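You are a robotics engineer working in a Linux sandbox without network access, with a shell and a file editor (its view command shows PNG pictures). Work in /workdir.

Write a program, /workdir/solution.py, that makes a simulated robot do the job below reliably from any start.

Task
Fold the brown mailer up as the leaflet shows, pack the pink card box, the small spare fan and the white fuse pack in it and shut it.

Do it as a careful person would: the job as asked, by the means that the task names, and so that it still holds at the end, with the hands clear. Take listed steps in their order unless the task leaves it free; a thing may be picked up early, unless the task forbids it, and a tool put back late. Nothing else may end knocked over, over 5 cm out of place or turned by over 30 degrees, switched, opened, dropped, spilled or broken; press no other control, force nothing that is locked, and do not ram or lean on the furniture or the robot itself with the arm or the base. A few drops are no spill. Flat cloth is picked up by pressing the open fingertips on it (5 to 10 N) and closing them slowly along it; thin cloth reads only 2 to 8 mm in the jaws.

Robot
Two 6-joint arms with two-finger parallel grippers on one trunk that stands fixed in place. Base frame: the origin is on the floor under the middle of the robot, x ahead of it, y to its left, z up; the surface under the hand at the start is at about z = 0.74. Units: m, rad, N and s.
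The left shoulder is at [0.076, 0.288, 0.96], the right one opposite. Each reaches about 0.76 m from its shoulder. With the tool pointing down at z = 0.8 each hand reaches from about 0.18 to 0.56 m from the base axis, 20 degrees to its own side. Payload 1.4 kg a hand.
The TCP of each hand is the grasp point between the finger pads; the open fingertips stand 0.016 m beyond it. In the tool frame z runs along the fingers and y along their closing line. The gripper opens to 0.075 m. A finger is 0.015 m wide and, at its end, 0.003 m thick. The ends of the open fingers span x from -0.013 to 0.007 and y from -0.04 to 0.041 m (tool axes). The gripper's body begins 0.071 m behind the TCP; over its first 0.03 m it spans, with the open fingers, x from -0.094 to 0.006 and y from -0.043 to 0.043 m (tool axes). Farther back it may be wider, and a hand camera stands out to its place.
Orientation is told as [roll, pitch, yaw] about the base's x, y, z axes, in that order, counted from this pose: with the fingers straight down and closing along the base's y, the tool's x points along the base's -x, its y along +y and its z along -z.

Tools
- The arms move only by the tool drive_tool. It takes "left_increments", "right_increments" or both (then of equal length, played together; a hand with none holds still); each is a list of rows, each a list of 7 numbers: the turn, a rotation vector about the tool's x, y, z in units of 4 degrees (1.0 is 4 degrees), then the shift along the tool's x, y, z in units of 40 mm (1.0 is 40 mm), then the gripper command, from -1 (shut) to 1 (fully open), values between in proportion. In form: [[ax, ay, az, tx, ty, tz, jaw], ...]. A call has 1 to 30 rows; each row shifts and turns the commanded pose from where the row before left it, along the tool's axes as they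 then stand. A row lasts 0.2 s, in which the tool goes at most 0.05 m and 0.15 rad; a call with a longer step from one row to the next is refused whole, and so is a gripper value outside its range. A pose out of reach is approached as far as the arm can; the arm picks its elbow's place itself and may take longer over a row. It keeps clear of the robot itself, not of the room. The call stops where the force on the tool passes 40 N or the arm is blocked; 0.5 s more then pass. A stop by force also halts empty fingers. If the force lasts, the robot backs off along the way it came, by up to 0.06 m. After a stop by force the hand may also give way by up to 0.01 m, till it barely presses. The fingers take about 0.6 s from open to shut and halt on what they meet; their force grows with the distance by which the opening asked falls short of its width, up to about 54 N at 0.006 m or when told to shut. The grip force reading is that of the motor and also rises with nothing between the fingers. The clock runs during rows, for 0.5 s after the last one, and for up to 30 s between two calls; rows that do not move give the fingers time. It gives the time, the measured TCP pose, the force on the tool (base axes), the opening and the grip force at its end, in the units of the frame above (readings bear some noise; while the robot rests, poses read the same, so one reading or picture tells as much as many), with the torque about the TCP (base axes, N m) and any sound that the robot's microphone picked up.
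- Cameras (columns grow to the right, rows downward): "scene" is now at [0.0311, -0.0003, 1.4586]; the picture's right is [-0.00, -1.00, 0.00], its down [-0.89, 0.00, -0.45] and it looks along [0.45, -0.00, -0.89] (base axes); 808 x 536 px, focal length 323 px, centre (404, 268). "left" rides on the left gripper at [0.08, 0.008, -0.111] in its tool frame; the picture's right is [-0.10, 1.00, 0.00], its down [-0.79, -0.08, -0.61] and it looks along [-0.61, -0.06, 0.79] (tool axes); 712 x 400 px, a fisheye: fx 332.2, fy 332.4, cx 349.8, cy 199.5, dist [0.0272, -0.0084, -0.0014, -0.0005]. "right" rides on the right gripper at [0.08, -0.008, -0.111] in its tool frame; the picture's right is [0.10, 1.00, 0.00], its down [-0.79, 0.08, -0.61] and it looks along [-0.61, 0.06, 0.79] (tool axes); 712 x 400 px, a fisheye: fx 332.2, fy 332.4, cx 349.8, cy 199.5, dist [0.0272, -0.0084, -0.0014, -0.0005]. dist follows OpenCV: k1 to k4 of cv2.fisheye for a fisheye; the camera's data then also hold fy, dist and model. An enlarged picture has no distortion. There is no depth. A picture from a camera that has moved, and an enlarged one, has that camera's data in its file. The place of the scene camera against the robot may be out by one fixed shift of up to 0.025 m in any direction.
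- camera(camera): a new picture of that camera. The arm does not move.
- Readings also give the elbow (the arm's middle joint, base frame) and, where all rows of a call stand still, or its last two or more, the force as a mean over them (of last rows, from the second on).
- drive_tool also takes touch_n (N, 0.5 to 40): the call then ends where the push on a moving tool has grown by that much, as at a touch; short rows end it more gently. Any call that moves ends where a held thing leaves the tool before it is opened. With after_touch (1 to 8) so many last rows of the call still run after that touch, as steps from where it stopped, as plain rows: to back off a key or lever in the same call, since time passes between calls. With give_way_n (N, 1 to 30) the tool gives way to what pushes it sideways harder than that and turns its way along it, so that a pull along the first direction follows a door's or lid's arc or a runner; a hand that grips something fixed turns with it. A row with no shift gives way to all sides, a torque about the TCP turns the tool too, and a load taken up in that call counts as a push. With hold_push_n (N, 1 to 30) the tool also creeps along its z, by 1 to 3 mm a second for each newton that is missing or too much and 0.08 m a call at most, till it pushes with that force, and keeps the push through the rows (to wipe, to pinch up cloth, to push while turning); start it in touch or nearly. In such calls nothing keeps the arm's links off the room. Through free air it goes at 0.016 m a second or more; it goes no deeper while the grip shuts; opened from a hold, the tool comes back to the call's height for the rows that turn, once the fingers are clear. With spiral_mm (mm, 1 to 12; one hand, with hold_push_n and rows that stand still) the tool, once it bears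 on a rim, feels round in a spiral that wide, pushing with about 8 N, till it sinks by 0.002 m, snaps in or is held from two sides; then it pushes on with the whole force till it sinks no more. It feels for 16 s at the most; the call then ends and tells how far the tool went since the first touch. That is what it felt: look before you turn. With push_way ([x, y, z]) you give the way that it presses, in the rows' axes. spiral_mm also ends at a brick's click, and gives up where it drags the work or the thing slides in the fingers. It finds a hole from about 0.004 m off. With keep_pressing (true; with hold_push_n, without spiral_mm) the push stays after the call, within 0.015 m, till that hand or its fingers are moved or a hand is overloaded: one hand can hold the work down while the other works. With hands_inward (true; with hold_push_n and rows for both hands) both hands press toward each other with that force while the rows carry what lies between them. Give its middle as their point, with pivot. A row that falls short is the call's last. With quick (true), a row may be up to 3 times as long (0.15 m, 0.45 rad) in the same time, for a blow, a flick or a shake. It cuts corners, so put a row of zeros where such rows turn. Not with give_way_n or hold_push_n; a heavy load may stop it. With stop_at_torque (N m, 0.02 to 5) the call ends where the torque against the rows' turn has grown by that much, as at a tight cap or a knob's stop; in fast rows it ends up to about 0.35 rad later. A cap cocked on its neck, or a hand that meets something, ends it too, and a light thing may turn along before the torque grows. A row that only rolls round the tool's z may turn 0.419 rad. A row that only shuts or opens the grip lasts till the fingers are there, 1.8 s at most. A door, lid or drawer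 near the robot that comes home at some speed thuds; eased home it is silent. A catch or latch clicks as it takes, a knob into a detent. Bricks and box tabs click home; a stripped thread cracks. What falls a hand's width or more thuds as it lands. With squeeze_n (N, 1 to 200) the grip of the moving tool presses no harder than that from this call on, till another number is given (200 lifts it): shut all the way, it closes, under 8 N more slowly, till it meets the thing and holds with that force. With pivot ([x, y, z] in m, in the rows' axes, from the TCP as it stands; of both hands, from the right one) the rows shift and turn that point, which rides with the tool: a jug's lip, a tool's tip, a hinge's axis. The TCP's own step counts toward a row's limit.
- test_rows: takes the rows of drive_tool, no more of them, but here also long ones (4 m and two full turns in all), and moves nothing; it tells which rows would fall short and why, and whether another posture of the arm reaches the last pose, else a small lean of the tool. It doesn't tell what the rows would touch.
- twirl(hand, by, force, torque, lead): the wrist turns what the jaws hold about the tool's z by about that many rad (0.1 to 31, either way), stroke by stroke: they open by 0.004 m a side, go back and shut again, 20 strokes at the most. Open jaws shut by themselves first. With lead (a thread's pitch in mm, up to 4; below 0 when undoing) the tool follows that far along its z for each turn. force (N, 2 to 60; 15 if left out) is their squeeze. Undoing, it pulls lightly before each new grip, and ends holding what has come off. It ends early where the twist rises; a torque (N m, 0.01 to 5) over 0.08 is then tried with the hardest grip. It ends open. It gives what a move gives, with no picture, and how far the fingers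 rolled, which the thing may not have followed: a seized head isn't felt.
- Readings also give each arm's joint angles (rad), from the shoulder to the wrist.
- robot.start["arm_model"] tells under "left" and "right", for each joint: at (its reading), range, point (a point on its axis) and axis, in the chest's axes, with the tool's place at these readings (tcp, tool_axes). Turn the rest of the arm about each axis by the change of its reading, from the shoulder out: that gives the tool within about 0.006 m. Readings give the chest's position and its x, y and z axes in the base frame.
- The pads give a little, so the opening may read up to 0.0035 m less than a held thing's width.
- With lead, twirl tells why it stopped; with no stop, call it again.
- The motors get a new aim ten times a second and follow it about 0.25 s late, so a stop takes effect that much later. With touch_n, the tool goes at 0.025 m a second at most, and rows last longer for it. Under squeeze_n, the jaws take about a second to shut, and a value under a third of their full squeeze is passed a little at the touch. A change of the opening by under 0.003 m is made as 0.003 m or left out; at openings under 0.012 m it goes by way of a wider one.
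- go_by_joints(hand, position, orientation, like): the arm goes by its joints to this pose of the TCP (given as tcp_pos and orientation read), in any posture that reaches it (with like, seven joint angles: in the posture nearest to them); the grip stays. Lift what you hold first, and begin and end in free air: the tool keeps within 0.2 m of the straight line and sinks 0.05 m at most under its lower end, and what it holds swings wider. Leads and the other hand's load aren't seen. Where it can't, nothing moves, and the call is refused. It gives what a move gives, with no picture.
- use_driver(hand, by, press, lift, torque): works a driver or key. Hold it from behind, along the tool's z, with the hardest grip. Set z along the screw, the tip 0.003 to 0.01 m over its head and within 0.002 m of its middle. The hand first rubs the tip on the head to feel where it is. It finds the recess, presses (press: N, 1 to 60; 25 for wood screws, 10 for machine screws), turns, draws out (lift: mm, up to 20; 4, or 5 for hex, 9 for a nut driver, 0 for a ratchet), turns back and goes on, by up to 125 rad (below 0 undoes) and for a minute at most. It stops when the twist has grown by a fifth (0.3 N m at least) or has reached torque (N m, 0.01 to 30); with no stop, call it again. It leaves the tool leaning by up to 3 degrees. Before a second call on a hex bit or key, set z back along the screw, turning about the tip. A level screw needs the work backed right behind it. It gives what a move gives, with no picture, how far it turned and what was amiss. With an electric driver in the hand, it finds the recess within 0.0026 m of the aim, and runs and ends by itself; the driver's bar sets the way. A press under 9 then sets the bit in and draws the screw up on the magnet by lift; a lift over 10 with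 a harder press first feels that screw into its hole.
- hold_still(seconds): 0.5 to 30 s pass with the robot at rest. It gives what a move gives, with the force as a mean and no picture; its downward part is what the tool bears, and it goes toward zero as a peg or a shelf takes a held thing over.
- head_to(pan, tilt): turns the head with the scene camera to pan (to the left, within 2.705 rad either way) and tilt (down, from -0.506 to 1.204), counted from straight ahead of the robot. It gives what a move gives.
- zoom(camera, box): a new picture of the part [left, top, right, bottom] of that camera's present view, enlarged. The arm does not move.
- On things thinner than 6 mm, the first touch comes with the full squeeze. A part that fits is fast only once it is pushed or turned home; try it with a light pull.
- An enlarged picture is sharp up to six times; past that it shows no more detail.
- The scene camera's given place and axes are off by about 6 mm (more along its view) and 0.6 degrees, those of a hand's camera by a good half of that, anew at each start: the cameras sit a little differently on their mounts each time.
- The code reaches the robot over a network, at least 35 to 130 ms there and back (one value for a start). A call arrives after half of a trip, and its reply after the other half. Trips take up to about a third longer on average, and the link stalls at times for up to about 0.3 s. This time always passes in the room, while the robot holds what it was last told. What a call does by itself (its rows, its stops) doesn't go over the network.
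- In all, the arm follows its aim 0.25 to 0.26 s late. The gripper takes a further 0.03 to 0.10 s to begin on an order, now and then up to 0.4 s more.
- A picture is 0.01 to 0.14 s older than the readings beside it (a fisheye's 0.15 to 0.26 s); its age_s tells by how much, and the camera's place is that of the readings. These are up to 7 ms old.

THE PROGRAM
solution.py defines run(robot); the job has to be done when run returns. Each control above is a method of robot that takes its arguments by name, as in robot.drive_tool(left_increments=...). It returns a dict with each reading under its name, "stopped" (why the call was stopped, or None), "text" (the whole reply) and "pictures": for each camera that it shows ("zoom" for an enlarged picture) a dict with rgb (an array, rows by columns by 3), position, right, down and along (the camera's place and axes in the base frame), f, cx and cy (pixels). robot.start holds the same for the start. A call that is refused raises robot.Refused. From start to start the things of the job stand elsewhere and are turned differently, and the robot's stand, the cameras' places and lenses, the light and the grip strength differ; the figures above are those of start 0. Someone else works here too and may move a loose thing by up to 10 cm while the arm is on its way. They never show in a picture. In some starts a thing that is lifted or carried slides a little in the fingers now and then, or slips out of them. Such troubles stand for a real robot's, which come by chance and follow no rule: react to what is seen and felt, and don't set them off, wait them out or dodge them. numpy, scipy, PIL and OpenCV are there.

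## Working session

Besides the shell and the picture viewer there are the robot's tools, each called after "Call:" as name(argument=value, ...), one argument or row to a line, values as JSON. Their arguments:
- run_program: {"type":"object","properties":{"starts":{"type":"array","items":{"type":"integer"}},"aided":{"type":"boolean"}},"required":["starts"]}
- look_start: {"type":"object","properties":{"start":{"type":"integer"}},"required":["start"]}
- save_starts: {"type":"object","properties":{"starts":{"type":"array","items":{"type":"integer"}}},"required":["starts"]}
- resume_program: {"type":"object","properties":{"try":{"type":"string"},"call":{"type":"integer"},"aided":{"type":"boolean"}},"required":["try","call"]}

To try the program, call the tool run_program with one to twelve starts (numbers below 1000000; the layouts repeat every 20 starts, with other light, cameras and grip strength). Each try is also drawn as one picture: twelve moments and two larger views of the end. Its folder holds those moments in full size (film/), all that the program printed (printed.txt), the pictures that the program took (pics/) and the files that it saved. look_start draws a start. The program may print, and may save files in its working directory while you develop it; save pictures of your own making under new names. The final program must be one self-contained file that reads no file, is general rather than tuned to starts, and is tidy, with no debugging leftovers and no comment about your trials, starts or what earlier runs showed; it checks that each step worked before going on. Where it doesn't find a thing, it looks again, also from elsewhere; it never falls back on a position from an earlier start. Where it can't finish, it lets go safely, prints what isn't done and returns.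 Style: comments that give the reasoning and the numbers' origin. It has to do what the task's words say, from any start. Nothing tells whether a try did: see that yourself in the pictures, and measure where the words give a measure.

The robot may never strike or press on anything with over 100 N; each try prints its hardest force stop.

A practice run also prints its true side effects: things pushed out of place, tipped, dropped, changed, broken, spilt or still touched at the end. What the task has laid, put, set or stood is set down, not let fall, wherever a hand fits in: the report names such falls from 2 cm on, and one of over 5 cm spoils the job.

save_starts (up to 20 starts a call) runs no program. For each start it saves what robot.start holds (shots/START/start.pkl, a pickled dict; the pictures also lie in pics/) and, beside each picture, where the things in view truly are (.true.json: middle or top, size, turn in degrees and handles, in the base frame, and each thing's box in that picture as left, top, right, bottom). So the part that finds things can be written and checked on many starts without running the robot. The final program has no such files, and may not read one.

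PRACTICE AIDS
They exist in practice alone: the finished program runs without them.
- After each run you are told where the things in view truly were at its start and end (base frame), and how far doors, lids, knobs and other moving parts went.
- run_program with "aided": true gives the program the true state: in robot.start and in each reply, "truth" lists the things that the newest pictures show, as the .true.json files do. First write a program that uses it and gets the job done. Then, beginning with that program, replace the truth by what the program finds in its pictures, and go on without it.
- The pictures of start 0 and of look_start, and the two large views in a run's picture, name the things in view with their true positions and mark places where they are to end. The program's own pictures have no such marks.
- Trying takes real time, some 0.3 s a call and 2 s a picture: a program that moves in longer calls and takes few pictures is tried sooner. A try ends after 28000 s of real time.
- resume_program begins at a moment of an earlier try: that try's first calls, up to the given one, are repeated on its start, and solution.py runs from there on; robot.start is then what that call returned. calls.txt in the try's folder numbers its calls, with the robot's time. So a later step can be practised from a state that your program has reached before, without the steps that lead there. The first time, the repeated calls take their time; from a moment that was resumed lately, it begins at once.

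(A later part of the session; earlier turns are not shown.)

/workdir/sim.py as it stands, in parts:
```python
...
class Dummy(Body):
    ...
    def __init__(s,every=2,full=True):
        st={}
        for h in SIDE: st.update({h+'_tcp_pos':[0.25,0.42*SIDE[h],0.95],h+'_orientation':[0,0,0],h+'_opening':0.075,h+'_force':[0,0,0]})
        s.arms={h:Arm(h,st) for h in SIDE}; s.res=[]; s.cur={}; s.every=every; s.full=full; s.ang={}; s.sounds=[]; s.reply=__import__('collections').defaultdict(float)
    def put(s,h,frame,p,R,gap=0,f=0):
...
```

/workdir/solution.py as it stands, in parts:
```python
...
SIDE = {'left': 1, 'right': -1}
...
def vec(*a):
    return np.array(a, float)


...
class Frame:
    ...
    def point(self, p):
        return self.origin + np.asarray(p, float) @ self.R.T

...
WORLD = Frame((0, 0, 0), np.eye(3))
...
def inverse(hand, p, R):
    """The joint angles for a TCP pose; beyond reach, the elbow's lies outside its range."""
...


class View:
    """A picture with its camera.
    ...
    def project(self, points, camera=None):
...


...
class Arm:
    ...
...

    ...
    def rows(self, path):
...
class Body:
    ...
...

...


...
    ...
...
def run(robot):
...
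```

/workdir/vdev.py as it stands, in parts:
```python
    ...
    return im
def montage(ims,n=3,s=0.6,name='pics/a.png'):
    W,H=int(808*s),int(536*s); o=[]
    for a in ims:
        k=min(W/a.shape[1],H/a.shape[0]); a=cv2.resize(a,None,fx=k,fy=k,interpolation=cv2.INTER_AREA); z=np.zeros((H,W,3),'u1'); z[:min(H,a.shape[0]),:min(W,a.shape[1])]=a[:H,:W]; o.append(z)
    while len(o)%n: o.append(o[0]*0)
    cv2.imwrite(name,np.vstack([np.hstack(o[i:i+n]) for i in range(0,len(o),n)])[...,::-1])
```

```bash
            Item('white fuse pack', 'white', (55, 32), (90, 270), 54, 0, (-15, 0, 10))]


def finger_points():
    """One finger in tool axes: a straight edge on the camera's side, a slanted one opposite."""
    profile = np.array([(-64, -94, 20), (-58, -94, 20), (-48, -73, 20), (-30, -54, 14),
                        (-11, -34, 8), (3, -19, 5.5), (16, -6, 3)]).T
    points = []
    for z in (16, 8, -1, -12, -25, -40, -52, -64):
        slanted, thick = (np.interp(z, profile[0], row) for row in profile[1:])
        points += [(x, y, z, 0) for x in np.linspace(slanted, 6.5, int(2 + (6.5 - slanted)/16)) for y in (0, thick)]
    return np.array(points)


FINGER = finger_points()


def arm_spheres(hand, q, gap):
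    """Spheres (x, y, z, radius) round the fingers, palm, motor, camera, wrist and forearm."""
    p, R, P, A = chain(hand, q)
    s, finger = SIDE[hand], FINGER + (0, max(gap, 0)/2, 0, 0)
    tool = np.vstack([finger, finger*(1, -1, 1, 1),
                      [(x, y, -76, 14) for x in range(-80, 0, 18) for y in (-30, -10, 10, 30)],
                      [(-44, 0, z, 31) for z in (-105, -130, -155)],
                      [(x, s*(x + 20)/13, -118, r) for x, r in ((5, 8), (20, 8), (35, 8), (50, 8), (62, 8), (84, 20))]])
    tool[:, :3] = tool[:, :3] @ R.T + p
    forearm = turn(A[1]*rad(13.8)) @ (P[3] - P[2])/252
    return np.vstack([tool, (*(P[4] + 55*s*A[4]), 42), (*P[4], 36), (*(0.6*P[3] + 0.4*P[4] + 40*s*A[4]), 36),
                      (*P[3], 45), [(*(P[3] - forearm*d), 42) for d in range(30, 241, 35)]])


def clearance(spheres, solids=(), other=None):
    gaps = [(plate.distance(frame, spheres[:, :3]) - spheres[:, 3]).min() for plate, frame in solids]
    if other is not None:
        apart = np.linalg.norm(spheres[:, None, :3] - other[:, :3], axis=2)
        gaps.append((apart - spheres[:, 3:] - other[:, 3]).min())
    return min(gaps)


E
cat > p3_see.py <<'E'
# ------------------------------------------------------------------------------------------ seeing

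CELL = 3.0
MAP = np.stack(np.meshgrid(np.arange(-60, 1000, CELL), np.arange(-750, 750, CELL), TABLE, indexing='ij'), -1)[:, :, 0]


def told_camera(picture):
    R = Rotation.from_matrix(np.c_[picture['right'], picture['down'], picture['along']]).as_matrix()
    return Frame(1000*np.array(picture['position']), R)


class View:
    """A picture with its camera.

    'warm', (R - B)/(R + B), hardly changes with light or shade: it is about -0.32 on the blue table,
    0.21 on the card and near 0 on whatever is grey or white. 'tone' is the same but goes to 0 on black.
    """

    def __init__(self, picture, camera):
        self.camera, self.dist = camera, picture.get('dist')
        self.focal = vec(picture['f'], picture.get('fy', picture['f']))
        self.centre = vec(picture['cx'], picture['cy']) - 0.5*(self.dist is None)
        R, G, B = cv2.split(cv2.GaussianBlur(picture['rgb'].astype('f4'), (0, 0), 0.8))
        self.rgb = picture['rgb']  #D
        self.size = vec(*R.shape[::-1])
        self.warm, green = (R - B)/(R + B + 10), (2*G - R - B)/(R + 2*G + B + 20)
        light = np.median((R + B)[self.warm < -0.24]) if (self.warm < -0.24).any() else 180
        self.tone = (R - B)/(np.maximum(R + B, 0.8*light) + 10)
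        self.blue = (self.warm < -0.17) & (R + B > 0.3*light)
        self.card = (self.warm > 0.11) & (green > -0.04) & (R + B > 30)
        self.colours = dict(pink=(green < -0.05) & (self.warm > 0) & (R + B > 0.7*light),
                            white=(abs(self.warm) < 0.09) & (abs(green) < 0.035) & (R + B > 1.4*light),
                            black=(R + B < 0.55*light) & (abs(self.tone) < 0.08))

    def project(self, points, camera=None):
        p = (camera or self.camera).local(points)
        if self.dist is None:
            return self.centre + self.focal*p[..., :2]/np.maximum(p[..., 2:], 1)
        r = np.hypot(p[..., 0], p[..., 1]) + 1e-9
        t = np.arctan2(r, p[..., 2])
        bent = t*np.polyval([*self.dist[::-1], 1], np.minimum(t, 1.3)**2)
        return self.centre + self.focal*p[..., :2]*(bent/r)[..., None]

    def sample(self, image, uv):
        uv = uv.astype('f4')
        return cv2.remap(image.astype('f4'), uv[..., 0], uv[..., 1], cv2.INTER_LINEAR)

    def from_above(self, image, height=0):
        """The image laid onto a level plane at that height over the table, on the grid MAP."""
        return self.sample(image, self.project(MAP + height*UP))

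    def silhouette(self, solids):
        mask = np.zeros(self.warm.shape, 'u1')
        for plate, frame in solids:
            uv = self.project(frame.point(plate.corners)).clip(-4000, 4000)
            cv2.fillConvexPoly(mask, cv2.convexHull(np.round(16*uv).astype('i4')), 1, shift=4)
        return mask


def edge_points(solids):
    return np.vstack([frame.point(plate.points) for plate, frame in solids])


def fit_outline(view, image, least, place, x, spread, reaches):
    """Least squares on the places where a model's outline meets the blue table.

    place(x) gives the solids and the camera; x is drawn toward its first value within spread. The
    image is above 'least' on the model. Each pass looks 'reach' pixels across the outline. Returns x,
    its information matrix, and which of the outline's points in the picture were found.
    """
    first = x = vec(*x)
    spread = vec(*spread)
    for reach_px in reaches:
        solids, camera = place(x)
        points, eye = edge_points(solids), camera.origin

        def hidden(at):
            return np.any([plate.hit(frame, eye, at) for plate, frame in solids], 0)

        # A point of an edge is on the outline if a ray just beside it misses every plate.
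        side = np.cross(np.vstack([plate.ways @ frame.R.T for plate, frame in solids]), points - eye)
        side /= np.linalg.norm(side, axis=1)[:, None] + 1e-9
        side[hidden(points + 2*side)] *= -1
        uv = view.project(points, camera)
        use = ~hidden(points + 2*side) & ~hidden(points + 0.3*side) & ((uv > 4) & (uv < view.size - 5)).all(1)
        if use.sum() < 8:
            return first, np.diag(spread**-2), np.zeros(1, bool)
        points, side, uv = points[use], side[use], uv[use]
        along = view.project(points + 1e-3*np.cross(points - eye, side), camera) - uv
        across = along[:, ::-1]*(1, -1)/np.linalg.norm(along, axis=1)[:, None]
        across *= np.sign((across*(view.project(points + side, camera) - uv)).sum(1))[:, None]
        steps = np.arange(-reach_px - 3, reach_px + 3.1, 0.5)
        line = view.sample(image, uv[:, None] + across[:, None]*steps[:, None])
        inside, outside, drop = line[:, :-10], line[:, 10:], line[:, 3:-7] - line[:, 7:-3]
        good = (inside > least) & (outside < -0.17) & (inside - outside > 0.14) & (drop > 0.05)
        i, k = np.arange(len(uv)), 1 + np.argmax((drop*good/(1 + 0.5*(steps[5:-5]/reach_px)**2))[:, 1:-1], 1)
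        good, a, b, c = good[i, k], drop[i, k - 1], drop[i, k], drop[i, k + 1]
        found = steps[k + 5] + 0.5*np.clip(0.5*(a - c)/np.minimum(a - 2*b + c, -1e-6), -1, 1)
        J = np.zeros((len(uv), len(x)))
        for j, h in enumerate(np.diag(1e-3*spread)):
            moved, moved_camera = place(x + h)
            J[:, j] = ((view.project(edge_points(moved)[use], moved_camera) - uv)*across).sum(1)/h[j]
        step = np.zeros(len(x))
        for scale in np.geomspace(reach_px, max(reach_px/4, 1.2), 8):
            # Points that disagree by more than the scale lose their weight.
            weight = good/(1 + ((found - J @ step)/scale)**2)**2/scale**2
            information = J.T @ (J*weight[:, None]) + np.diag(spread**-2)
            step = np.linalg.solve(information, J.T @ (weight*found) + (first - x)/spread**2)
        x = x + step
    return x, information, good & (abs(found - J @ step) < 1.5)


def fit_camera(view, state, spread):
    """Where the camera truly stood, from the outline of the mailer; spread is (mm, rad)."""
    solids = mailer_solids(state)
    x, information, found = fit_outline(view, view.warm, 0.08, lambda x: (solids, view.camera.nudged(x)),
                                        np.zeros(6), np.repeat(spread, 3), (24, 14, 8, 4, 3))
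    return view.camera.nudged(x), information, found


def fit_mailer(view, state, spread):
    """The state that fits best, varying only what spread names, and how well each value is now known."""
    def full(x):
        return {**state, **dict(zip(spread, x))}

    x, information, found = fit_outline(view, view.warm, 0.08, lambda x: (mailer_solids(full(x)), view.camera),
                                        [state.get(k, 0) for k in spread], spread.values(), (40, 22, 12, 7, 4, 3))
    return full(x), dict(zip(spread, np.diag(np.linalg.inv(information))**0.5)), found


def misfit(view, state):
    """The area (mm²) where the table shows though the mailer should be there, or card though it should not."""
    box = on_table(state['x'], state['y'], state['yaw'])
    pixel = view.camera.local(box.origin)[2]/view.focal[0]
    mask = view.silhouette(mailer_solids(state))
    outside = cv2.distanceTransform(1 - mask, cv2.DIST_L2, 3)*pixel
    inside = cv2.distanceTransform(mask, cv2.DIST_L2, 3)*pixel
    # The floor and the leaflet's drawings are brownish too, so stray card counts only beside the blue table.
    near_blue = cv2.distanceTransform((~view.blue).astype('u1'), cv2.DIST_L2, 3)*pixel < 12
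    wrong = view.blue & (inside > 3) | view.card & near_blue & (outside > 3) & (outside < 80)
    return cv2.morphologyEx(wrong.astype('u1'), cv2.MORPH_OPEN, np.ones((3, 3), 'u1')).sum()*pixel**2


def stencil(polygons):
    """Convex polygons (x, y about the origin) drawn on MAP's grid, with the origin in the middle."""
    n = int(max(abs(p).max() for p in polygons)/CELL) + 6
    image = np.zeros((2*n + 1, 2*n + 1), 'u1')
    for p in polygons:
        cv2.fillConvexPoly(image, cv2.convexHull(np.round(16*(n + p[:, ::-1]/CELL)).astype('i4')), 1, shift=4)
    return image.astype('f4')


def summed(image, kernel):
    return cv2.filter2D(image, -1, kernel, borderType=cv2.BORDER_CONSTANT)


def best_match(score, yaws, near=None, within=np.inf):
    """The pose (x, y, yaw) at which the map score(yaw) is highest, and its value there."""
    too_far = 0 if near is None else 1e6*(np.linalg.norm(MAP[..., :2] - near[:2], axis=2) > within)
    best = (None, -np.inf)
    for yaw in yaws:
        total = score(yaw) - too_far
        i = np.unravel_index(np.argmax(total), total.shape)
        if total[i] > best[1]:
            best = (vec(*MAP[i][:2], yaw), total[i])
    return best


def search_mailer(view, state, turned, within):
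    """A rough pose near the given one, by matching the shadow that the mailer would throw from the camera."""
    image, eye, at = view.from_above(view.card*1. - view.blue), view.camera.origin, vec(state['x'], state['y'])

    def score(yaw):
        rays = [frame.point(plate.corners) - eye for plate, frame in mailer_solids({**state, 'yaw': yaw})]
        kernel = stencil([(eye + r*(TABLE - eye[2])/r[:, 2:])[:, :2] - at for r in rays])
        return summed(image, kernel)/kernel.sum()

    (x, y, yaw), share = best_match(score, state['yaw'] + np.arange(-turned, turned + 1, 4), at, within)
    return {**state, 'x': x, 'y': y, 'yaw': wrap(yaw)}, share


def search_item(view, item, near=None, within=np.inf):
    """A rough pose of a thing on the table, or None: a patch of its colour and size with blue or card round it."""
    own, ground = view.from_above(view.colours[item.colour], 12), view.from_above(view.blue | view.card, 12)

    def score(yaw):
        inner, outer = (stencil([rectangle(*np.add(item.size, d)) @ rz(yaw)[:2, :2].T]) for d in (-4, 30))
        rim = outer - cv2.erode(outer, np.ones((5, 5), 'u1'))
        # Labels and the fan's hub cover up to half of the top, so that much of the colour is enough.
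        return np.minimum.reduce([np.minimum(summed(own, inner)/inner.sum()*4, 1),
                                  1 - summed(ground, inner)/inner.sum(), summed(ground, rim)/rim.sum()*1.2]) \
            + 0.2*summed(own - ground, inner)/inner.sum()

    pose, value = best_match(score, range(0, 180, 10), near, within)
    say('   search', item.colour, pose, round(value, 2))  #D
    return pose if value > 0.75 else None


def fit_item(view, item, pose):
    """Its exact pose from its outline, or None if too little of that is found."""
    pose, _, found = fit_outline(view, view.tone, -0.1, lambda x: ([item.solid(x)], view.camera),
                                 pose, (10, 10, 12), (20, 12, 7, 4, 3))
    say('   fit', item.colour, pose, round(found.mean(), 2))  #D
    return pose if found.mean() > 0.4 else None


def find_furniture(view):
    """x of the table's near edge, and of the nearest part of the leaflet that stands on it."""
    x, middle = MAP[:, 0, 0], abs(MAP[0, :, 1]) < 420
    blue = (view.from_above(view.blue) > 0.5).astype('u1')
    blue = cv2.morphologyEx(blue, cv2.MORPH_OPEN, np.ones((5, 3), 'u1'))[:, middle]
    if blue.any(0).mean() < 0.3:
        raise Trouble('the table is not in sight')
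    # The blank may cover the edge over a stretch, so the edge is where the blue begins soonest.
    begins = x[blue.argmax(0)[blue.any(0)]] - CELL/2
    edge = np.median(begins[begins < np.percentile(begins, 15) + 10])
    paper = (view.from_above(view.colours['white'])[:, middle] > 0.5).astype('u1')
    paper = cv2.morphologyEx(paper, cv2.MORPH_CLOSE, np.ones((5, 5), 'u1'))
    _, _, stats, _ = cv2.connectedComponentsWithStats(paper)
    feet = [x[top] for _, top, width, _, _ in stats[1:] if width*CELL > 150 and x[top] > edge + 250]
    return edge, min(feet, default=x[-1])


E
cat > p4_motion.py <<'E'
# ------------------------------------------------------------------------------------------ moving

FRICTION_LAG = vec(5, 15, 10, 10, 9, 8)*1e-3  # how far (rad) each joint stays behind its command
STIFFNESS = vec(80, 80, 80, 10, 10, 10)  # N m per rad, from pressing on the table
BACKLASH = 0.0034  # the first joint has this much play (rad) that its reading does not show


def tip_offset(finger, gap):
    """From the TCP to one fingertip (1 or -1, along the tool's y) or to the point between the tips (0)."""
    return vec(0, finger*(max(gap, 0)/2 + 1.5), 16)


class Arm:
    """Turns paths of the true fingertips, with the force that they are to exert, into rows for drive_tool."""

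    def __init__(self, hand, start):
        self.hand, self.gap, self.push = hand, 75., np.zeros(3)
        # From the calibration: each joint's offset and sag under load, and how the camera sits off its given place.
        self.offset, self.sag, self.camera_error = np.zeros((3, 6))
        self.read(start)
        self.mount = Frame(*self.measured).inverted().times(told_camera(start['pictures'][hand]))
        self.restart()

    def read(self, reply):
        R = Rotation.from_euler('xyz', reply[self.hand + '_orientation']).as_matrix() @ DOWN
        self.measured = (1000*np.array(reply[self.hand + '_tcp_pos']), R)
        self.opening = 1000*reply[self.hand + '_opening']
        self.force = -np.array(reply[self.hand + '_force'])

    def restart(self, stopped=True):
        """Plan on from where the arm is. After a stop the robot's command is the measured pose."""
        if stopped:
            self.sent, self.push = self.measured, np.zeros(3)
        self.goal = self.actual()
        self.q = inverse(self.hand, *self.goal)
        self.lag = inverse(self.hand, *self.sent) - inverse(self.hand, *self.measured)

    def joint_error(self, q):
        return self.offset + self.sag*weight_load(self.hand, q)

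    def joints(self, measured=None):
        """The joint readings for a measured pose, less the play of the first joint."""
        q = inverse(self.hand, *(measured or self.measured))
        q[0] -= BACKLASH*np.clip((inverse(self.hand, *self.sent)[0] - q[0])/FRICTION_LAG[0], -1, 1)
        return q

    def actual(self, q=None):
        q = self.joints() if q is None else q
        return forward(self.hand, q + self.joint_error(q))

    def camera(self, q):
        return Frame(*self.actual(q)).times(self.mount.nudged(self.camera_error))

    def tip(self, finger=0):
        p, R = self.actual()
        return p + R @ tip_offset(finger, self.opening)

    def spheres(self, step=None):
        p, R, gap = (*self.goal, self.gap) if step is None else step[:3]
        return arm_spheres(self.hand, inverse(self.hand, p, R), gap)

    def shortfall(self, way):
        """The force along a direction that would make up for what the tips lag behind their goal."""
        p, R = self.goal
        tip = p + R @ tip_offset(0, self.gap)
        _, _, P, A = chain(self.hand, inverse(self.hand, p, R))
        levers = np.cross(A, tip - P) @ way
        return 1000*(tip - self.tip()) @ way/(levers**2/STIFFNESS).sum()

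    def plan(self, ways, frame):
        """A path of (TCP, axes, gap, force, finger), one entry for each row, through the waypoints.

        A waypoint may give: p (the tip's place) or by (its shift), R, gap (below 0 grips), F (the force
        to exert), f (which fingertip is meant), frame, step (mm a row) or n (rows), and joints (go
        there by the joints instead of straight). What it does not give stays as it is.
        """
        path, (p, R), gap, force, finger = [], self.goal, self.gap, self.push, 0
        for way in ways:
            at, finger = way.get('frame', frame), way.get('f', finger)
            tip = p + R @ tip_offset(finger, gap)
            to = at.point(way['p']) if 'p' in way else tip + at.R @ way.get('by', (0, 0, 0))
            to_R, to_gap = at.R @ way['R'] if 'R' in way else R, way.get('gap', gap)
            to_force = at.R @ way['F'] if 'F' in way else force
            if way.get('joints'):
                q = inverse(self.hand, p, R)
                change = inverse(self.hand, to - to_R @ tip_offset(finger, to_gap), to_R) - q
                # No row then shifts by over 36 mm or turns by over 0.12 rad, well within the robot's limits.
                n = int(max(abs(change) @ (600, 600, 520, 290, 200, 90)/45, abs(change).sum()/0.2)) + 1
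                while True:
                    poses = [forward(self.hand, q + change*k/n) for k in range(n + 1)]
                    if all(np.linalg.norm(a[0] - b[0]) < 36 and np.linalg.norm(rotvec(a[1].T @ b[1])) < 0.11
                           for a, b in zip(poses, poses[1:])):
                        break
                    n += 1 + n//5
                path += [(*pose, to_gap, to_force, finger) for pose in poses[1:]]
            else:
                spin = rotvec(R.T @ to_R)
                n = way.get('n', max(np.linalg.norm(to - tip)/way.get('step', 20), np.linalg.norm(spin)/0.09, 1))
                # The soft wrist turns by about 0.025 rad for each newton, so forces are built up in steps too.
                n = int(np.ceil(max(n, np.linalg.norm(to_force - force)/2.5) - 1e-6))
                for k in np.arange(1, n + 1)/n:
                    Rk, gap_k = R @ turn(spin*k), gap + (to_gap - gap)*k if finger else to_gap
                    path.append((tip + (to - tip)*k - Rk @ tip_offset(finger, gap_k), Rk, gap_k,
                                 force + (to_force - force)*k, finger))
            p, R, gap, force = path[-1][:4]
        return path

    def rows(self, path):
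        """Each command leads the wanted joint angles by their friction lag and by their give under the force."""
        rows = []
        for p, R, gap, force, finger in path:
            q = inverse(self.hand, p, R)
            _, _, P, A = chain(self.hand, q)
            give = np.cross(A, p + R @ tip_offset(finger, gap) - P) @ force/1000/STIFFNESS
            self.lag = np.clip(self.lag + 2*(q + give - self.q), -FRICTION_LAG, FRICTION_LAG)
            self.q = q + give
            (p0, R0), (p1, R1) = self.sent, forward(self.hand, q - self.joint_error(q) + self.lag + give)
            spin, shift = rotvec(R0.T @ R1), R0.T @ (p1 - p0)
            # A row beyond 50 mm or 0.15 rad would be refused; the next row makes up for what is cut off.
            cut = max(1, np.linalg.norm(shift)/49, np.linalg.norm(spin)/0.148)
            rows.append([*np.degrees(spin/cut)/4, *shift/cut/40, np.clip(gap/37.5 - 1, -1, 1)])
            self.sent = (p0 + R0 @ shift/cut, R0 @ turn(spin/cut))
            self.goal, self.gap, self.push = (p, R), gap, force
        return np.array(rows).tolist()


def other_hand(hand):
    return 'left' if hand == 'right' else 'right'


def parked(hand):
    """Beside the table and out of the scene camera's view of it."""
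    return dict(p=(215, 470*SIDE[hand], 950), R=DOWN, frame=WORLD)


class Body:
    """Both arms, and what they have to keep clear of."""

    def __init__(self, robot):
        self.robot, self.sounds = robot, []
        self.arms = {hand: Arm(hand, robot.start) for hand in SIDE}
        self.mailer, self.items = None, things_to_pack()
        self.edge, self.leaflet = 170, 670  # the worst case, until they are seen
        self.carried = None

    def obstacles(self):
        furniture = [STAND, block(self.edge, 1200, TABLE - 40, TABLE + 5), block(self.leaflet, 1200, TABLE, 1100)]
        things = [item.solid() for item in self.items if item.pose is not None]
        return furniture + things + (mailer_solids(self.mailer) if self.mailer else [])

    def note(self, reply):
        for arm in self.arms.values():
            arm.read(reply)
        self.sounds += re.findall(r'heard: (.*)', reply['text'])
        return reply

    def wait(self, seconds):
        self.note(self.robot.hold_still(seconds=seconds))

    def move(self, frame, options=None, **ways):
        """Takes one hand or both through their waypoints (see Arm.plan); options go to drive_tool."""
        paths = {hand: self.arms[hand].plan(way, frame) for hand, way in ways.items()}
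        count = max(map(len, paths.values()))
        for hand, path in paths.items():
            path += [path[-1]]*(count - len(path))
            if min(margin(inverse(hand, *step[:2])) for step in path) < 0.03:
                raise Trouble(f'a place is beyond the reach of the {hand} arm')
        self.check(paths)  #D
        done = 0
        while done < count:
            reply = self.drive({hand: path[done:done + 30] for hand, path in paths.items()}, options)
            if 'out of reach' in reply['text']:
                # The robot has changed its command by an unknown amount; a move by the joints sets it anew.
                for hand in paths:
                    self.note(self.robot.go_by_joints(hand=hand, position=reply[hand + '_tcp_pos'],
                                                      orientation=reply[hand + '_orientation']))
                    self.arms[hand].restart()
                raise Trouble('an arm came too near the robot itself')
            if not reply['stopped']:
                done += 30
                continue
            for hand in paths:
                self.arms[hand].restart()
            if 'left the tool' not in reply['stopped'] or self.carried:
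                raise Trouble(reply['stopped'].split(';')[0])
            # Card that bends in the jaws can pass for lost. The force is built up again and the move goes on;
            # a true loss shows at the next look.
            done += int(re.search(r'row (\d+)', reply['stopped'])[1]) - 1
            self.drive({hand: [(p, R, gap, force*k, finger) for k in np.linspace(0, 1, 7)]
                        for hand, path in paths.items() for p, R, gap, force, finger in [path[max(done - 1, 0)]]})

    def drive(self, paths, options=None):
        rows = {hand + '_increments': self.arms[hand].rows(path) for hand, path in paths.items()}
        return self.note(self.robot.drive_tool(**rows, **(options or {})))

    def route(self, hand, frame, goal, enough=25):
        """Waypoints to a goal through free air: the simplest of many routes that keeps clear, or else the clearest."""
        arm, solids, other = self.arms[hand], self.obstacles(), self.arms[other_hand(hand)].spheres()
        goal = {'gap': arm.gap, 'frame': frame, **goal, 'F': (0, 0, 0), 'joints': True}
        (p, R0), (q, R1, *_) = arm.goal, arm.plan([dict(goal, joints=False, n=1)], frame)[-1]

        def room(step):
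            spare = margin(inverse(hand, *step[:2])) - 0.035
            return clearance(arm.spheres(step), solids, other) if spare > 0 else -1000

        def via(tcp, R):
            return dict(goal, p=tcp + R @ tip_offset(0, 0), R=R, f=0, frame=WORLD)

        def routes():
            yield []
            aside = vec(-30, 70*SIDE[hand], 40)
            for d0, d1 in [(60*UP, 60*UP), (-60*R0[:, 2], -60*R1[:, 2]), (aside, aside), (130*UP, 130*UP)]:
                yield from ([via(q + d1, R1)], [via(p + d0, R0)], [via(p + d0, R0), via(q + d1, R1)])
            yield [dict(goal, **parked(hand))]
            for d0, d1 in np.random.default_rng(0).normal((-20, 40*SIDE[hand], 60), 55, (25, 2, 3)):
                yield from ([via(p + d0, R0), via(q + d1, R1)], [via(p + d0, R0), dict(goal, **parked(hand))])

        # Next to the start and the goal a route cannot be clearer than they are themselves.
        enough = min(enough, room((p, R0, arm.gap)) - 2, room((q, R1, goal['gap'])) - 2)
        best = (-np.inf, None)
        for vias in routes():
            if all(reach(hand, way['p'], way['R']) > 0.05 for way in vias):
                least = np.inf
                for step in arm.plan(vias + [goal], frame):
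                    least = min(least, room(step))
                    if least <= best[0]:
                        break
                best = max(best, (least, vias), key=lambda route: route[0])
                if best[0] >= enough:
                    break
        if best[0] < min(enough, 12): say('   CLOSE', hand, round(best[0]), round(enough), len(best[1]))  #D
        if best[0] < min(enough - 6, 3) or enough < -500:
            raise Trouble(f'the {hand} arm finds no free way')
        return best[1] + [goal]

    def travel(self, hand, frame, goal):
        self.move(frame, **{hand: self.route(hand, frame, goal)})

    def park(self, *hands):
        for hand in hands or SIDE:
            p, R = self.arms[hand].goal
            if np.linalg.norm(p + R @ tip_offset(0, 0) - parked(hand)['p']) > 15:
                self.travel(hand, WORLD, parked(hand))


E
cat > p5_cell.py <<'E'
# ------------------------------------------------------------------------- looking and calibrating

class Cell(Body):
    """The robot together with what it has seen."""

    def __init__(self, robot):
        super().__init__(robot)
        self.scene, self.scene_error = None, np.zeros(6)

    @property
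    def box(self):
        return on_table(self.mailer['x'], self.mailer['y'], self.mailer['yaw'])

    def expect(self, box=None, **angles):
        """Notes where the last move should have left the mailer and its creases."""
        self.mailer.update(angles)
        if box is not None:
            self.mailer.update(zip(('x', 'y', 'yaw'), flat_pose(box)))

    def overview(self):
        picture = self.robot.camera(camera='scene')['pictures']['scene']
        self.scene = View(picture, told_camera(picture).nudged(self.scene_error))
        return self.scene

    def close_up(self, point, radius):
        """An enlarged part of the scene camera's picture. The head stays still, so one correction holds for all."""
        size, middle = self.scene.size, self.scene.project(point)
        half = size/size[1]*self.scene.focal[0]*radius/self.scene.camera.local(point)[2]
        middle = np.clip(middle, half, size - half)
        box = [int(v) for v in (*(middle - half), *(middle + half))]
        picture = self.robot.zoom(camera='scene', box=box)['pictures']['zoom']
        return View(picture, told_camera(picture).nudged(self.scene_error))

    def mailer_view(self, around=25):
        uv = self.scene.project(edge_points(mailer_solids(self.mailer)))
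        ray = vec(*((uv.min(0) + uv.max(0))/2 - self.scene.centre)/self.scene.focal, 1)
        depth = self.scene.camera.local(self.box.origin)[2]
        half = (np.ptp(uv, axis=0)/2*self.scene.size[1]/self.scene.size).max()*depth/self.scene.focal[0]
        return self.close_up(self.scene.camera.point(ray*depth), half + around)

    def hand_view(self, hand):
        """A picture of a hand's camera, and the joint angles that go with it."""
        self.wait(0.5)  # this camera's pictures are up to 0.26 s old
        arm, picture = self.arms[hand], self.robot.camera(camera=hand)['pictures'][hand]
        tool = told_camera(picture).times(arm.mount.inverted())
        q = arm.joints((tool.origin, tool.R))
        return View(picture, arm.camera(q)), q

    def survey(self):
        """Finds the table, the leaflet and the flat blank; if the blank is hidden, with the arms elsewhere."""
        for shift in (0, 130, -90):
            for hand, s in SIDE.items():
                self.travel(hand, WORLD, dict(parked(hand), p=parked(hand)['p'] + vec(abs(shift), -s*shift, 0)))
            view = self.overview()
            self.edge, self.leaflet = find_furniture(view)
            state, share = search_mailer(view, dict(x=self.edge + 180, y=0, yaw=0), 180, 400)
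            if share > 0.6:
                self.mailer = state
                self.mailer = fit_mailer(self.mailer_view(), state, dict(x=15, y=15, yaw=5))[0]
                return self.park()
        raise Trouble('the flat mailer was not found')

    def look(self, *guesses, **spread):
        """Finds the mailer again. spread names the creases to measure too; guesses are other states it may be in.

        Returns how well (standard deviation) each value was seen.
        """
        spread = {'x': 8, 'y': 8, 'yaw': 4, **spread}

        def best_fit(view, states):
            fits = [fit_mailer(view, state, spread) for state in states]
            return min(((misfit(view, fit[0]) + 60*i, *fit) for i, fit in enumerate(fits)), key=lambda fit: fit[0])

        states = [{**self.mailer, **guess} for guess in ({}, *guesses)]
        wrong, state, sure, found = best_fit(self.mailer_view(), states)
        self.seen(wrong, state, sure, found)  #D
        if wrong > 1200 or found.sum() < 25:
            # It may have slipped, or somebody may have moved it.
            view = self.overview()
            for _ in range(2):
                states = [search_mailer(view, state, 60, 220)[0] for state in states]
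            self.mailer = states[0]
            wrong, state, sure, found = best_fit(self.mailer_view(), states)
            self.seen(wrong, state, sure, found)  #D
        if wrong > 4000 or found.sum() < 25:
            raise Trouble('the mailer does not look as it should')
        self.mailer = state
        return sure

    def viewpoints(self, hand, count=12):
        """Poses from which the hand's camera sees the blank, with joint angles as unlike each other as can be."""
        rng, s, found = np.random.default_rng(1), SIDE[hand], []
        solids, other = self.obstacles(), self.arms[other_hand(hand)].spheres()
        outline = self.box.point([(u, v, 0) for u in (-1, 1) for u, v in (
            (220*u, -46), (220*u, 46), (133*u, -97), (133*u, 97), (132*u, 175), (60*u, 265), (60*u, -115))])
        for _ in range(4000):
            tip = rng.uniform((280, s*80 - 250, 810), (560, s*80 + 250, 920))
            R = leaning(*rng.uniform((-180, 0), (180, 60)))
            R = R @ rz(rng.uniform(-180, 180))
            q = inverse(hand, tip - 16*R[:, 2], R)
            if margin(q) > 0.15:
                # The hand fills the lower middle of the picture.
                x, y, z = self.arms[hand].camera(q).local(outline).T
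                seen = (z > 0) & (abs(x) < 1.4*z) & (y > -0.6*z) & (y < np.where(abs(x) > 0.6*z, 0.6, 0.1)*z)
                if seen.sum() >= 6 and clearance(arm_spheres(hand, q, 75), solids, other) > 45:
                    found.append((q, dict(p=tip, R=R, gap=75)))
        if len(found) < count:
            raise Trouble(f'the {hand} hand cannot see the blank')
        Q, chosen = np.array([q for q, _ in found])*(1.5, 2, 1.5, 1, 1, 0.7), [0]
        while len(chosen) < count:
            chosen.append(np.linalg.norm(Q[:, None] - Q[chosen], axis=2).min(1).argmax())
        tour = [min(chosen, key=lambda i: Q[i, 5])]
        while len(tour) < count:
            tour.append(min(set(chosen) - set(tour), key=lambda i: np.linalg.norm(Q[i] - Q[tour[-1]])))
        return [found[i][1] for i in tour]

    def calibrate(self):
        """Each hand looks at the flat blank from many poses, and its outline tells where the camera truly was.

        One fit then gives the errors of both arms and the blank's true place, and that in turn the scene
        camera's error.
        """
        sights = []
        for hand in SIDE:
            for goal in self.viewpoints(hand):
                self.travel(hand, WORLD, goal)
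                view, q = self.hand_view(hand)
                state = search_mailer(view, self.mailer, 12, 70)[0]
                camera, information, found = fit_camera(view, state, (15, 0.06))
                say('   sight', hand, found.sum(), round(found.mean(), 2))  #D
                if found.sum() > 70:
                    # Play and friction scatter the hand by another 0.7 mm and 3 mrad from pose to pose.
                    covariance = np.linalg.inv(information) + np.diag(np.repeat((0.7, 0.003), 3)**2)
                    sights.append((hand, q, camera, on_table(state['x'], state['y'], state['yaw']),
                                   np.linalg.cholesky(np.linalg.inv(covariance)).T))
            self.park(hand)
        before = self.box
        self.look()
        if np.linalg.norm(self.box.origin - before.origin) > 4:
            raise Trouble('the blank was moved during the calibration')
        if min(sum(sight[0] == hand for sight in sights) for hand in SIDE) < 7:
            raise Trouble('too few pictures show the blank')
        # The usual sizes of: offsets (rad), sags (rad), the camera's shift (mm) and turn (rad), the blank's error.
        usual = np.r_[np.tile(np.repeat((0.025, 0.01, 2.5, 0.004), (6, 6, 3, 3)), 2), 20, 20, 2]

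        def apply(x):
            x = x*usual
            for arm, errors in zip(self.arms.values(), x[:36].reshape(2, 3, 6)):
                arm.offset, arm.sag, arm.camera_error = errors
            return on_table(*flat_pose(before) + x[36:])

        def residuals(x):
            to_blank = apply(x).inverted()
            return np.concatenate([x] + [weight @ camera.nudge_to(blank.times(to_blank).times(self.arms[hand].camera(q)))
                                         for hand, q, camera, blank, weight in sights])

        fit = least_squares(residuals, least_squares(residuals, np.zeros(39)).x, loss='soft_l1', f_scale=2)
        self.expect(apply(fit.x))
        self.calibrated(sights, fit, usual)  #D
        for arm in self.arms.values():
            arm.restart(stopped=False)
        view = self.mailer_view()
        told = view.camera.nudged(-self.scene_error)
        view.camera = self.box.times(before.inverted()).times(view.camera)
        self.scene_error = told.nudge_to(fit_camera(view, self.mailer, (15, 0.01))[0])
        self.edge, self.leaflet = find_furniture(self.overview())


E
cat > dev.py <<'E'
import pickle, sys, time, base64, zlib, traceback
np.set_printoptions(precision=1, suppress=True, linewidth=200)
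def say(*a):
    with open('log.txt', 'a') as f: print(*a, file=f)
TN = {'front wall': 'front', 'back wall': 'back', 'lid': 'lid', 'tuck flap': 'tuck'}
for _n, _w in (('R', 'right'), ('L', 'left')): TN.update({_w+' front ear': 'front_ear'+_n, _w+' back ear': 'back_ear'+_n, _w+' outer wall': 'outer'+_n, _w+' wall top': 'top'+_n, _w+' inner wall': 'inner'+_n, _w+' lid wing': 'wing'+_n})
TRUE = {}; THINGS = {}; SHOWN = {}; NOW = dict(t=0, pic=0)
class Spy:
    def __init__(s, robot): s.r = robot; s.start = robot.start; s.Refused = robot.Refused; s.got(robot.start)
    def got(s, r):
        NOW['t'] = r.get('time', NOW['t'])
        for t in r.get('truth', []):
            n = t['name'].replace('brown mailer ', ''); THINGS[n] = t
            if n in TN: TRUE[TN[n]] = t['now']
            if n == 'brown mailer': TRUE.update(x=1000*t['centre'][0], y=1000*t['centre'][1], z=1000*t['centre'][2]-741.4, yaw=t['yaw'], tilt=t['tilt'])
        odd = [l for l in r.get('text', '').split('\n') if any(k in l for k in ('heard', 'stopped in', 'out of reach'))]
        if odd: say('   NOTE', *[l[:160] for l in odd])
        return r
    def __getattr__(s, n): return lambda **k: s.got(getattr(s.r, n)(**k))
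def short(k): return k.replace('front_ear', 'fe').replace('back_ear', 'be')
def _rep(s, tag, *hs, f=0, frame=None):
    fr = frame or s.box; o = f"{NOW['t']:.0f} {tag} "
    for h in hs: a = s.arms[h]; o += f"{h[0]}{np.round(fr.local(a.tip(f))).astype(int).tolist()} g{a.opening:.1f} F{np.round(a.force@fr.R).astype(int).tolist()} ".replace(', ', ',')
    ch = {k: round(v) for k, v in TRUE.items() if abs(SHOWN.get(k, 0)-v) >= 1.5}; SHOWN.update(ch)
    say(o+' '.join(f'{short(k)}={v}' for k, v in ch.items()))
def _seen(s, wrong, state, sure, found):
    say(f"   seen wrong{wrong:.0f} n{found.sum()} "+' '.join(f"{short(k)}={state[k]:.0f}({wrap(state[k]-TRUE.get(k, state[k])):+.1f}~{v:.1f})" for k, v in sure.items()))
def _check(s, paths):
    n = max(map(len, paths.values())); g = []
    for k in sorted(set(list(range(0, n, 3))+[n-1])):
        S = {h: s.arms[h].spheres(paths[h][k] if h in paths else None) for h in SIDE}
        g.append((clearance(S['left'], (), S['right']), min(clearance(a, [STAND]) for a in S.values()), min(clearance(a, [block(s.leaflet, 1200, TABLE, 1100)]) for a in S.values())))
    g = np.min(g, 0)
    if g.min() < 10: say('   TIGHT hands,stand,leaflet', np.round(g))
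def _calibrated(s, sights, fit, usual):
    r = fit.fun[39:].reshape(-1, 6); x = fit.x*usual
    say('CAL cost', round(fit.cost), 'rms', np.sqrt((r**2).mean(1)), 'blank err', [round(wrap(s.mailer[k]-TRUE.get(k, 0)), 1) for k in ('x', 'y', 'yaw')])
    for a in x[:36].reshape(2, 18): say('   ', np.round(a*np.repeat((1000, 1, 1000), (12, 3, 3)), 1))
    pickle.dump(sights, open('sights.pkl', 'wb')) if 0 else None
    pickle.dump([(h, q, (c.origin, c.R), (b.origin, b.R), w) for h, q, c, b, w in sights], open('sights.pkl', 'wb'))
def _plain(o):
    if isinstance(o, Frame): return ('Frame', o.origin, o.R)
    return o
def _mark(s, name):
    s.wait(0.5); say('MARK', name, NOW['t'])
    d = {k: v for k, v in s.__dict__.items() if k not in ('robot', 'arms', 'items', 'scene', 'carried')}
    pickle.dump((d, {h: {k: _plain(v) for k, v in a.__dict__.items()} for h, a in s.arms.items()}, [i.pose for i in s.items], TRUE), open(f'ck_{name}.pkl', 'wb'))
def _resume(s):
    d, A, poses, T = pickle.loads(zlib.decompress(base64.b64decode(CK))); s.__dict__.update(d); TRUE.update(T)
    for h, a in s.arms.items(): a.__dict__.update({k: Frame(*v[1:]) if isinstance(v, tuple) and isinstance(v[0], str) else v for k, v in A[h].items()})
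    for i, p in zip(s.items, poses): i.pose = p
    s.overview()
Body.rep, Body.seen, Body.check, Body.calibrated, Body.mark, Body.resume = _rep, _seen, _check, _calibrated, _mark, _resume
CK = None
E
cat > exp.py <<'E'
def run(robot):
    robot = Spy(robot); c = Cell(robot); t = time.process_time()
    c.note(robot.head_to(pan=0, tilt=1.05)); c.survey(); say('survey', c.edge, c.leaflet, c.mailer, time.process_time()-t)
    c.calibrate(); say('edge', c.edge, c.leaflet, c.scene_error*np.repeat((1, 1000), 3), time.process_time()-t); c.look(); c.mark('cal')
    for it in c.items:
        p = search_item(c.scene, it)
        if p is not None:
            p = fit_item(c.close_up(vec(*p[:2], TABLE), 70), it, p); T = THINGS[it.name]
            if p is not None: say(it.name, p[:2]-1000*np.array(T['centre'][:2]), wrap(p[2]-T['yaw'], 90))
E
cd .. && cat > mk.sh <<'E'
# sh mk.sh [run_start mark]  -> dev build of solution.py; with a mark embeds that checkpoint and prints the call to resume from
cat src/p[1-9]*.py src/dev.py src/exp.py > solution.py
if [ -n "$2" ]; then d=$(ls -d runs/$1*); python3 - $d $2 <<'P'
import sys,zlib,base64
d,m=sys.argv[1:]; t=[float(l.split()[2]) for l in open(d+'/log.txt') if l.startswith('MARK '+m+' ')][0]
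open('solution.py','a').write("CK=%r\n"%base64.b64encode(zlib.compress(open(f'{d}/ck_{m}.pkl','rb').read())).decode())
print(d,min(((abs(float(l.split()[1])-t),l.strip()) for l in open(d+'/calls.txt') if 'hold_still' in l))[1])
P
fi
E
cp v1/../mk.sh /dev/null; sh mk.sh; cat > t_.py <<'E'
import numpy as np,pickle,time
O={}; exec(open('kin.py').read(),O); exec(open('chk0.py').read(),O)
exec(open('solution.py').read())
g=np.random.default_rng(0)
for h in SIDE:
  for k in range(3):
    q=g.uniform([-1,0,.8,-1,.5,-2],[1,1,2,1,2.5,2]); a,b=chain(h,q),O['chain'](h,q)
    print([round(abs(x-y).max(),6) for x,y in zip(a,b)],abs(inverse(h,*a[:2])-q).max().round(8),abs(weight_load(h,q)*(1,6,5,1.5,.5,.1)-O['gravity'](h,q)).max().round(6),abs(arm_spheres(h,q,10)[-11:]-O['spheres'](h,q,10)[-11:]).max().round(1))
t=time.time()
for k in range(200): arm_spheres(h,q,10)
print(time.time()-t,len(arm_spheres(h,q,10)))
E
python3 t_.py
```

```text
[np.float64(0.0), np.float64(0.0), np.float64(0.0), np.float64(0.0)] 0.0 0.0 0.4
[np.float64(0.0), np.float64(0.0), np.float64(0.0), np.float64(0.0)] 0.0 0.0 0.4
[np.float64(0.0), np.float64(0.0), np.float64(0.0), np.float64(0.0)] 0.0 0.0 0.3
[np.float64(0.0), np.float64(0.0), np.float64(0.0), np.float64(0.0)] 0.0 0.0 0.4
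[np.float64(0.0), np.float64(0.0), np.float64(0.0), np.float64(0.0)] 0.0 0.0 0.4
[np.float64(0.0), np.float64(0.0), np.float64(0.0), np.float64(0.0)] 0.0 0.0 0.4
0.029973506927490234 192
```

```bash
cd /workdir && cat > off.py <<'E'
# offline harness: the program with a kinematic stand-in for the robot
import glob,json,subprocess
subprocess.run(['sh','mk.sh']); exec(open('solution.py').read())
LAY=pickle.load(open('lay.pkl','rb'))
def say(*a): print(*a)
def load(f):
    p={k:np.array(v) if isinstance(v,list) else v for k,v in json.load(open(f[:-4]+'.json')).items()}; p['rgb']=cv2.imread(f)[...,::-1].copy(); return p
def overlay(view,solids,im=None,col=(255,0,0)):
    im=view.rgb.copy() if im is None else im
    for p,f in solids:
        n=len(p.corners)//2
        for C in (p.corners[:n],p.corners[n:])[:1+(p.offsets[-1]>3)]:
            Q=f.point(np.vstack([np.linspace(a,b,5) for a,b in zip(C,np.roll(C,-1,0))]))
            cv2.polylines(im,[np.round(view.project(Q)*16).astype('i4')],True,col,1,cv2.LINE_AA,4)
    return im
def montage(ims,n=3,s=0.6,name='pics/a.png'):
    W,H=int(808*s),int(536*s); o=[]
    for a in ims:
        k=min(W/a.shape[1],H/a.shape[0]); a=cv2.resize(a,None,fx=k,fy=k,interpolation=cv2.INTER_AREA); z=np.zeros((H,W,3),'u1'); z[:min(H,a.shape[0]),:min(W,a.shape[1])]=a[:H,:W]; o.append(z)
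    while len(o)%n: o.append(o[0]*0)
    cv2.imwrite(name,np.vstack([np.hstack(o[i:i+n]) for i in range(0,len(o),n)])[...,::-1])
class Fake:
    def __init__(s,n): s.start=pickle.load(open(f'shots/{n}/start.pkl','rb')); s.calls=0; s.rows=0
class Dry(Cell):
    def __init__(s,n):
        Cell.__init__(s,Fake(n)); L=LAY[n]; s.mailer=dict(L['blank']); s.edge=L['edge']; s.leaflet=s.edge+430; s.quiet=True
        for it in s.items: it.pose=vec(*L['items'].get(it.name,(500,-280,10)))
    def drive(s,paths,options=None):
        for h,p in paths.items():
            a=s.arms[h]; a.rows(p); a.measured=a.sent=a.goal; a.opening=max(a.gap,2); a.lag=a.lag*0
        s.robot.calls+=1; s.robot.rows+=len(p); return dict(text='',stopped=None)
    def wait(s,t): s.robot.rows+=5*t
    def look(s,*g,**k): return __import__('collections').defaultdict(float)
    def rep(s,*a,**k):
        if not s.quiet: print(a[0])
    def mark(s,n): pass
E
cat > t_.py <<'E'
from off import *
for n in (0,1,2,7,8,14):
    c=Dry(n); t=time.time(); c.park()
    for h in SIDE:
        V=c.viewpoints(h); t1=time.time()
        for g in V: c.travel(h,WORLD,g)
        c.park(h)
    print(n,c.robot.calls,c.robot.rows,time.time()-t)
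for g in V: print(g['p'],np.degrees(inverse(h,g['p']-16*g['R'][:,2],g['R'])))
for n in (0,2,8,9,12,14):
    c=Dry(n); p=c.robot.start['pictures']['scene']; v=View(p,told_camera(p)); v.camera=fit_camera(v,c.mailer,(15,.01))[0]
    for it in c.items: print(n,it.pose,end=''); search_item(v,it)
E
python3 t_.py
```

```text
0 38 829 6.8562986850738525
1 42 921 8.220875263214111
2 39 835 7.416391372680664
7 39 854 7.714203834533691
8 38 850 7.450448274612427
14 38 829 8.21859884262085
[ 334.7 -243.6  916.6] [  24.7   -2.7  119.7   61.5   97.  -107.9]
[ 437.9 -130.7  877.6] [  36.6    9.3  149.   -31.2  105.1 -100.9]
[ 511.8 -125.4  870.5] [ 22.5  20.8 112.6   2.1  98.9  22.6]
[301.2 -55.6 886.1] [ 18.    4.9 150.7  -8.5  45.3 109. ]
[ 433.7 -305.2  895.3] [-29.4  27.6 118.   39.8  30.5 103.7]
[ 448.3 -204.2  919.9] [10.2 37.8 64.2 77.7 90.  35.2]
[431.2  59.8 833.6] [ 48.5  62.3  39.9  66.2  98.3 -17.9]
[ 552.2 -211.9  852.6] [  0.5  62.2  39.2  77.2  50.9 -65.3]
[ 301.8 -303.3  818.6] [-25.6  30.1 116.3  64.6  43.6 -91. ]
[ 362.8 -292.4  909.4] [  -6.9  -32.2  159.8    7.3   63.3 -105.3]
[381.9 147.6 860.5] [ 66.5  44.7  79.7  30.  114.8 -91.8]
[438.7  71.1 867.8] [ 55.3  52.   57.5  61.7 135.6  98.6]
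0 [ 430. -286.  121.]   search pink [ 423. -285.  120.] 1.14
0 [ 427.  310. -158.]   search black [426. 306.  20.] 1.12
0 [ 508. -228.  112.]   search white [ 504. -225.  110.] 1.1
2 [ 568. -359.  101.]   search pink [ 564. -357.  100.] 1.16
2 [450. 184.  99.]   search black [531.  21.  80.] 0.76
2 [ 490. -401. -113.]   search white [ 492. -402.   70.] 1.19
8 [ 515. -380.  -46.]   search pink [ 510. -381.  130.] 1.14
8 [302. 217. -66.]   search black [300. 216.  30.] 1.04
8 [ 579. -209.    3.]   search white [ 576. -210.    0.] 1.18
9 [ 468. -408.  129.]   search pink [ 465. -405.  120.] 1.13
9 [ 421.  352. -177.]   search black [414. 348.  10.] 1.09
9 [ 573. -284.   74.]   search white [ 573. -282.   80.] 1.2
12 [ 505. -424.   88.]   search pink [ 498. -420.   90.] 1.15
12 [351. 165. -77.]   search black [351. 165.  10.] 1.11
12 [ 404. -495.   62.]   search white [ 402. -495.   60.] 1.19
14 [ 447. -193.  -81.]   search pink [ 444. -192.   90.] 1.14
14 [485. 354. 115.]   search black [348. 210.   0.] 1.19
14 [ 530. -262. -170.]   search white [ 531. -264.   10.] 1.2
```

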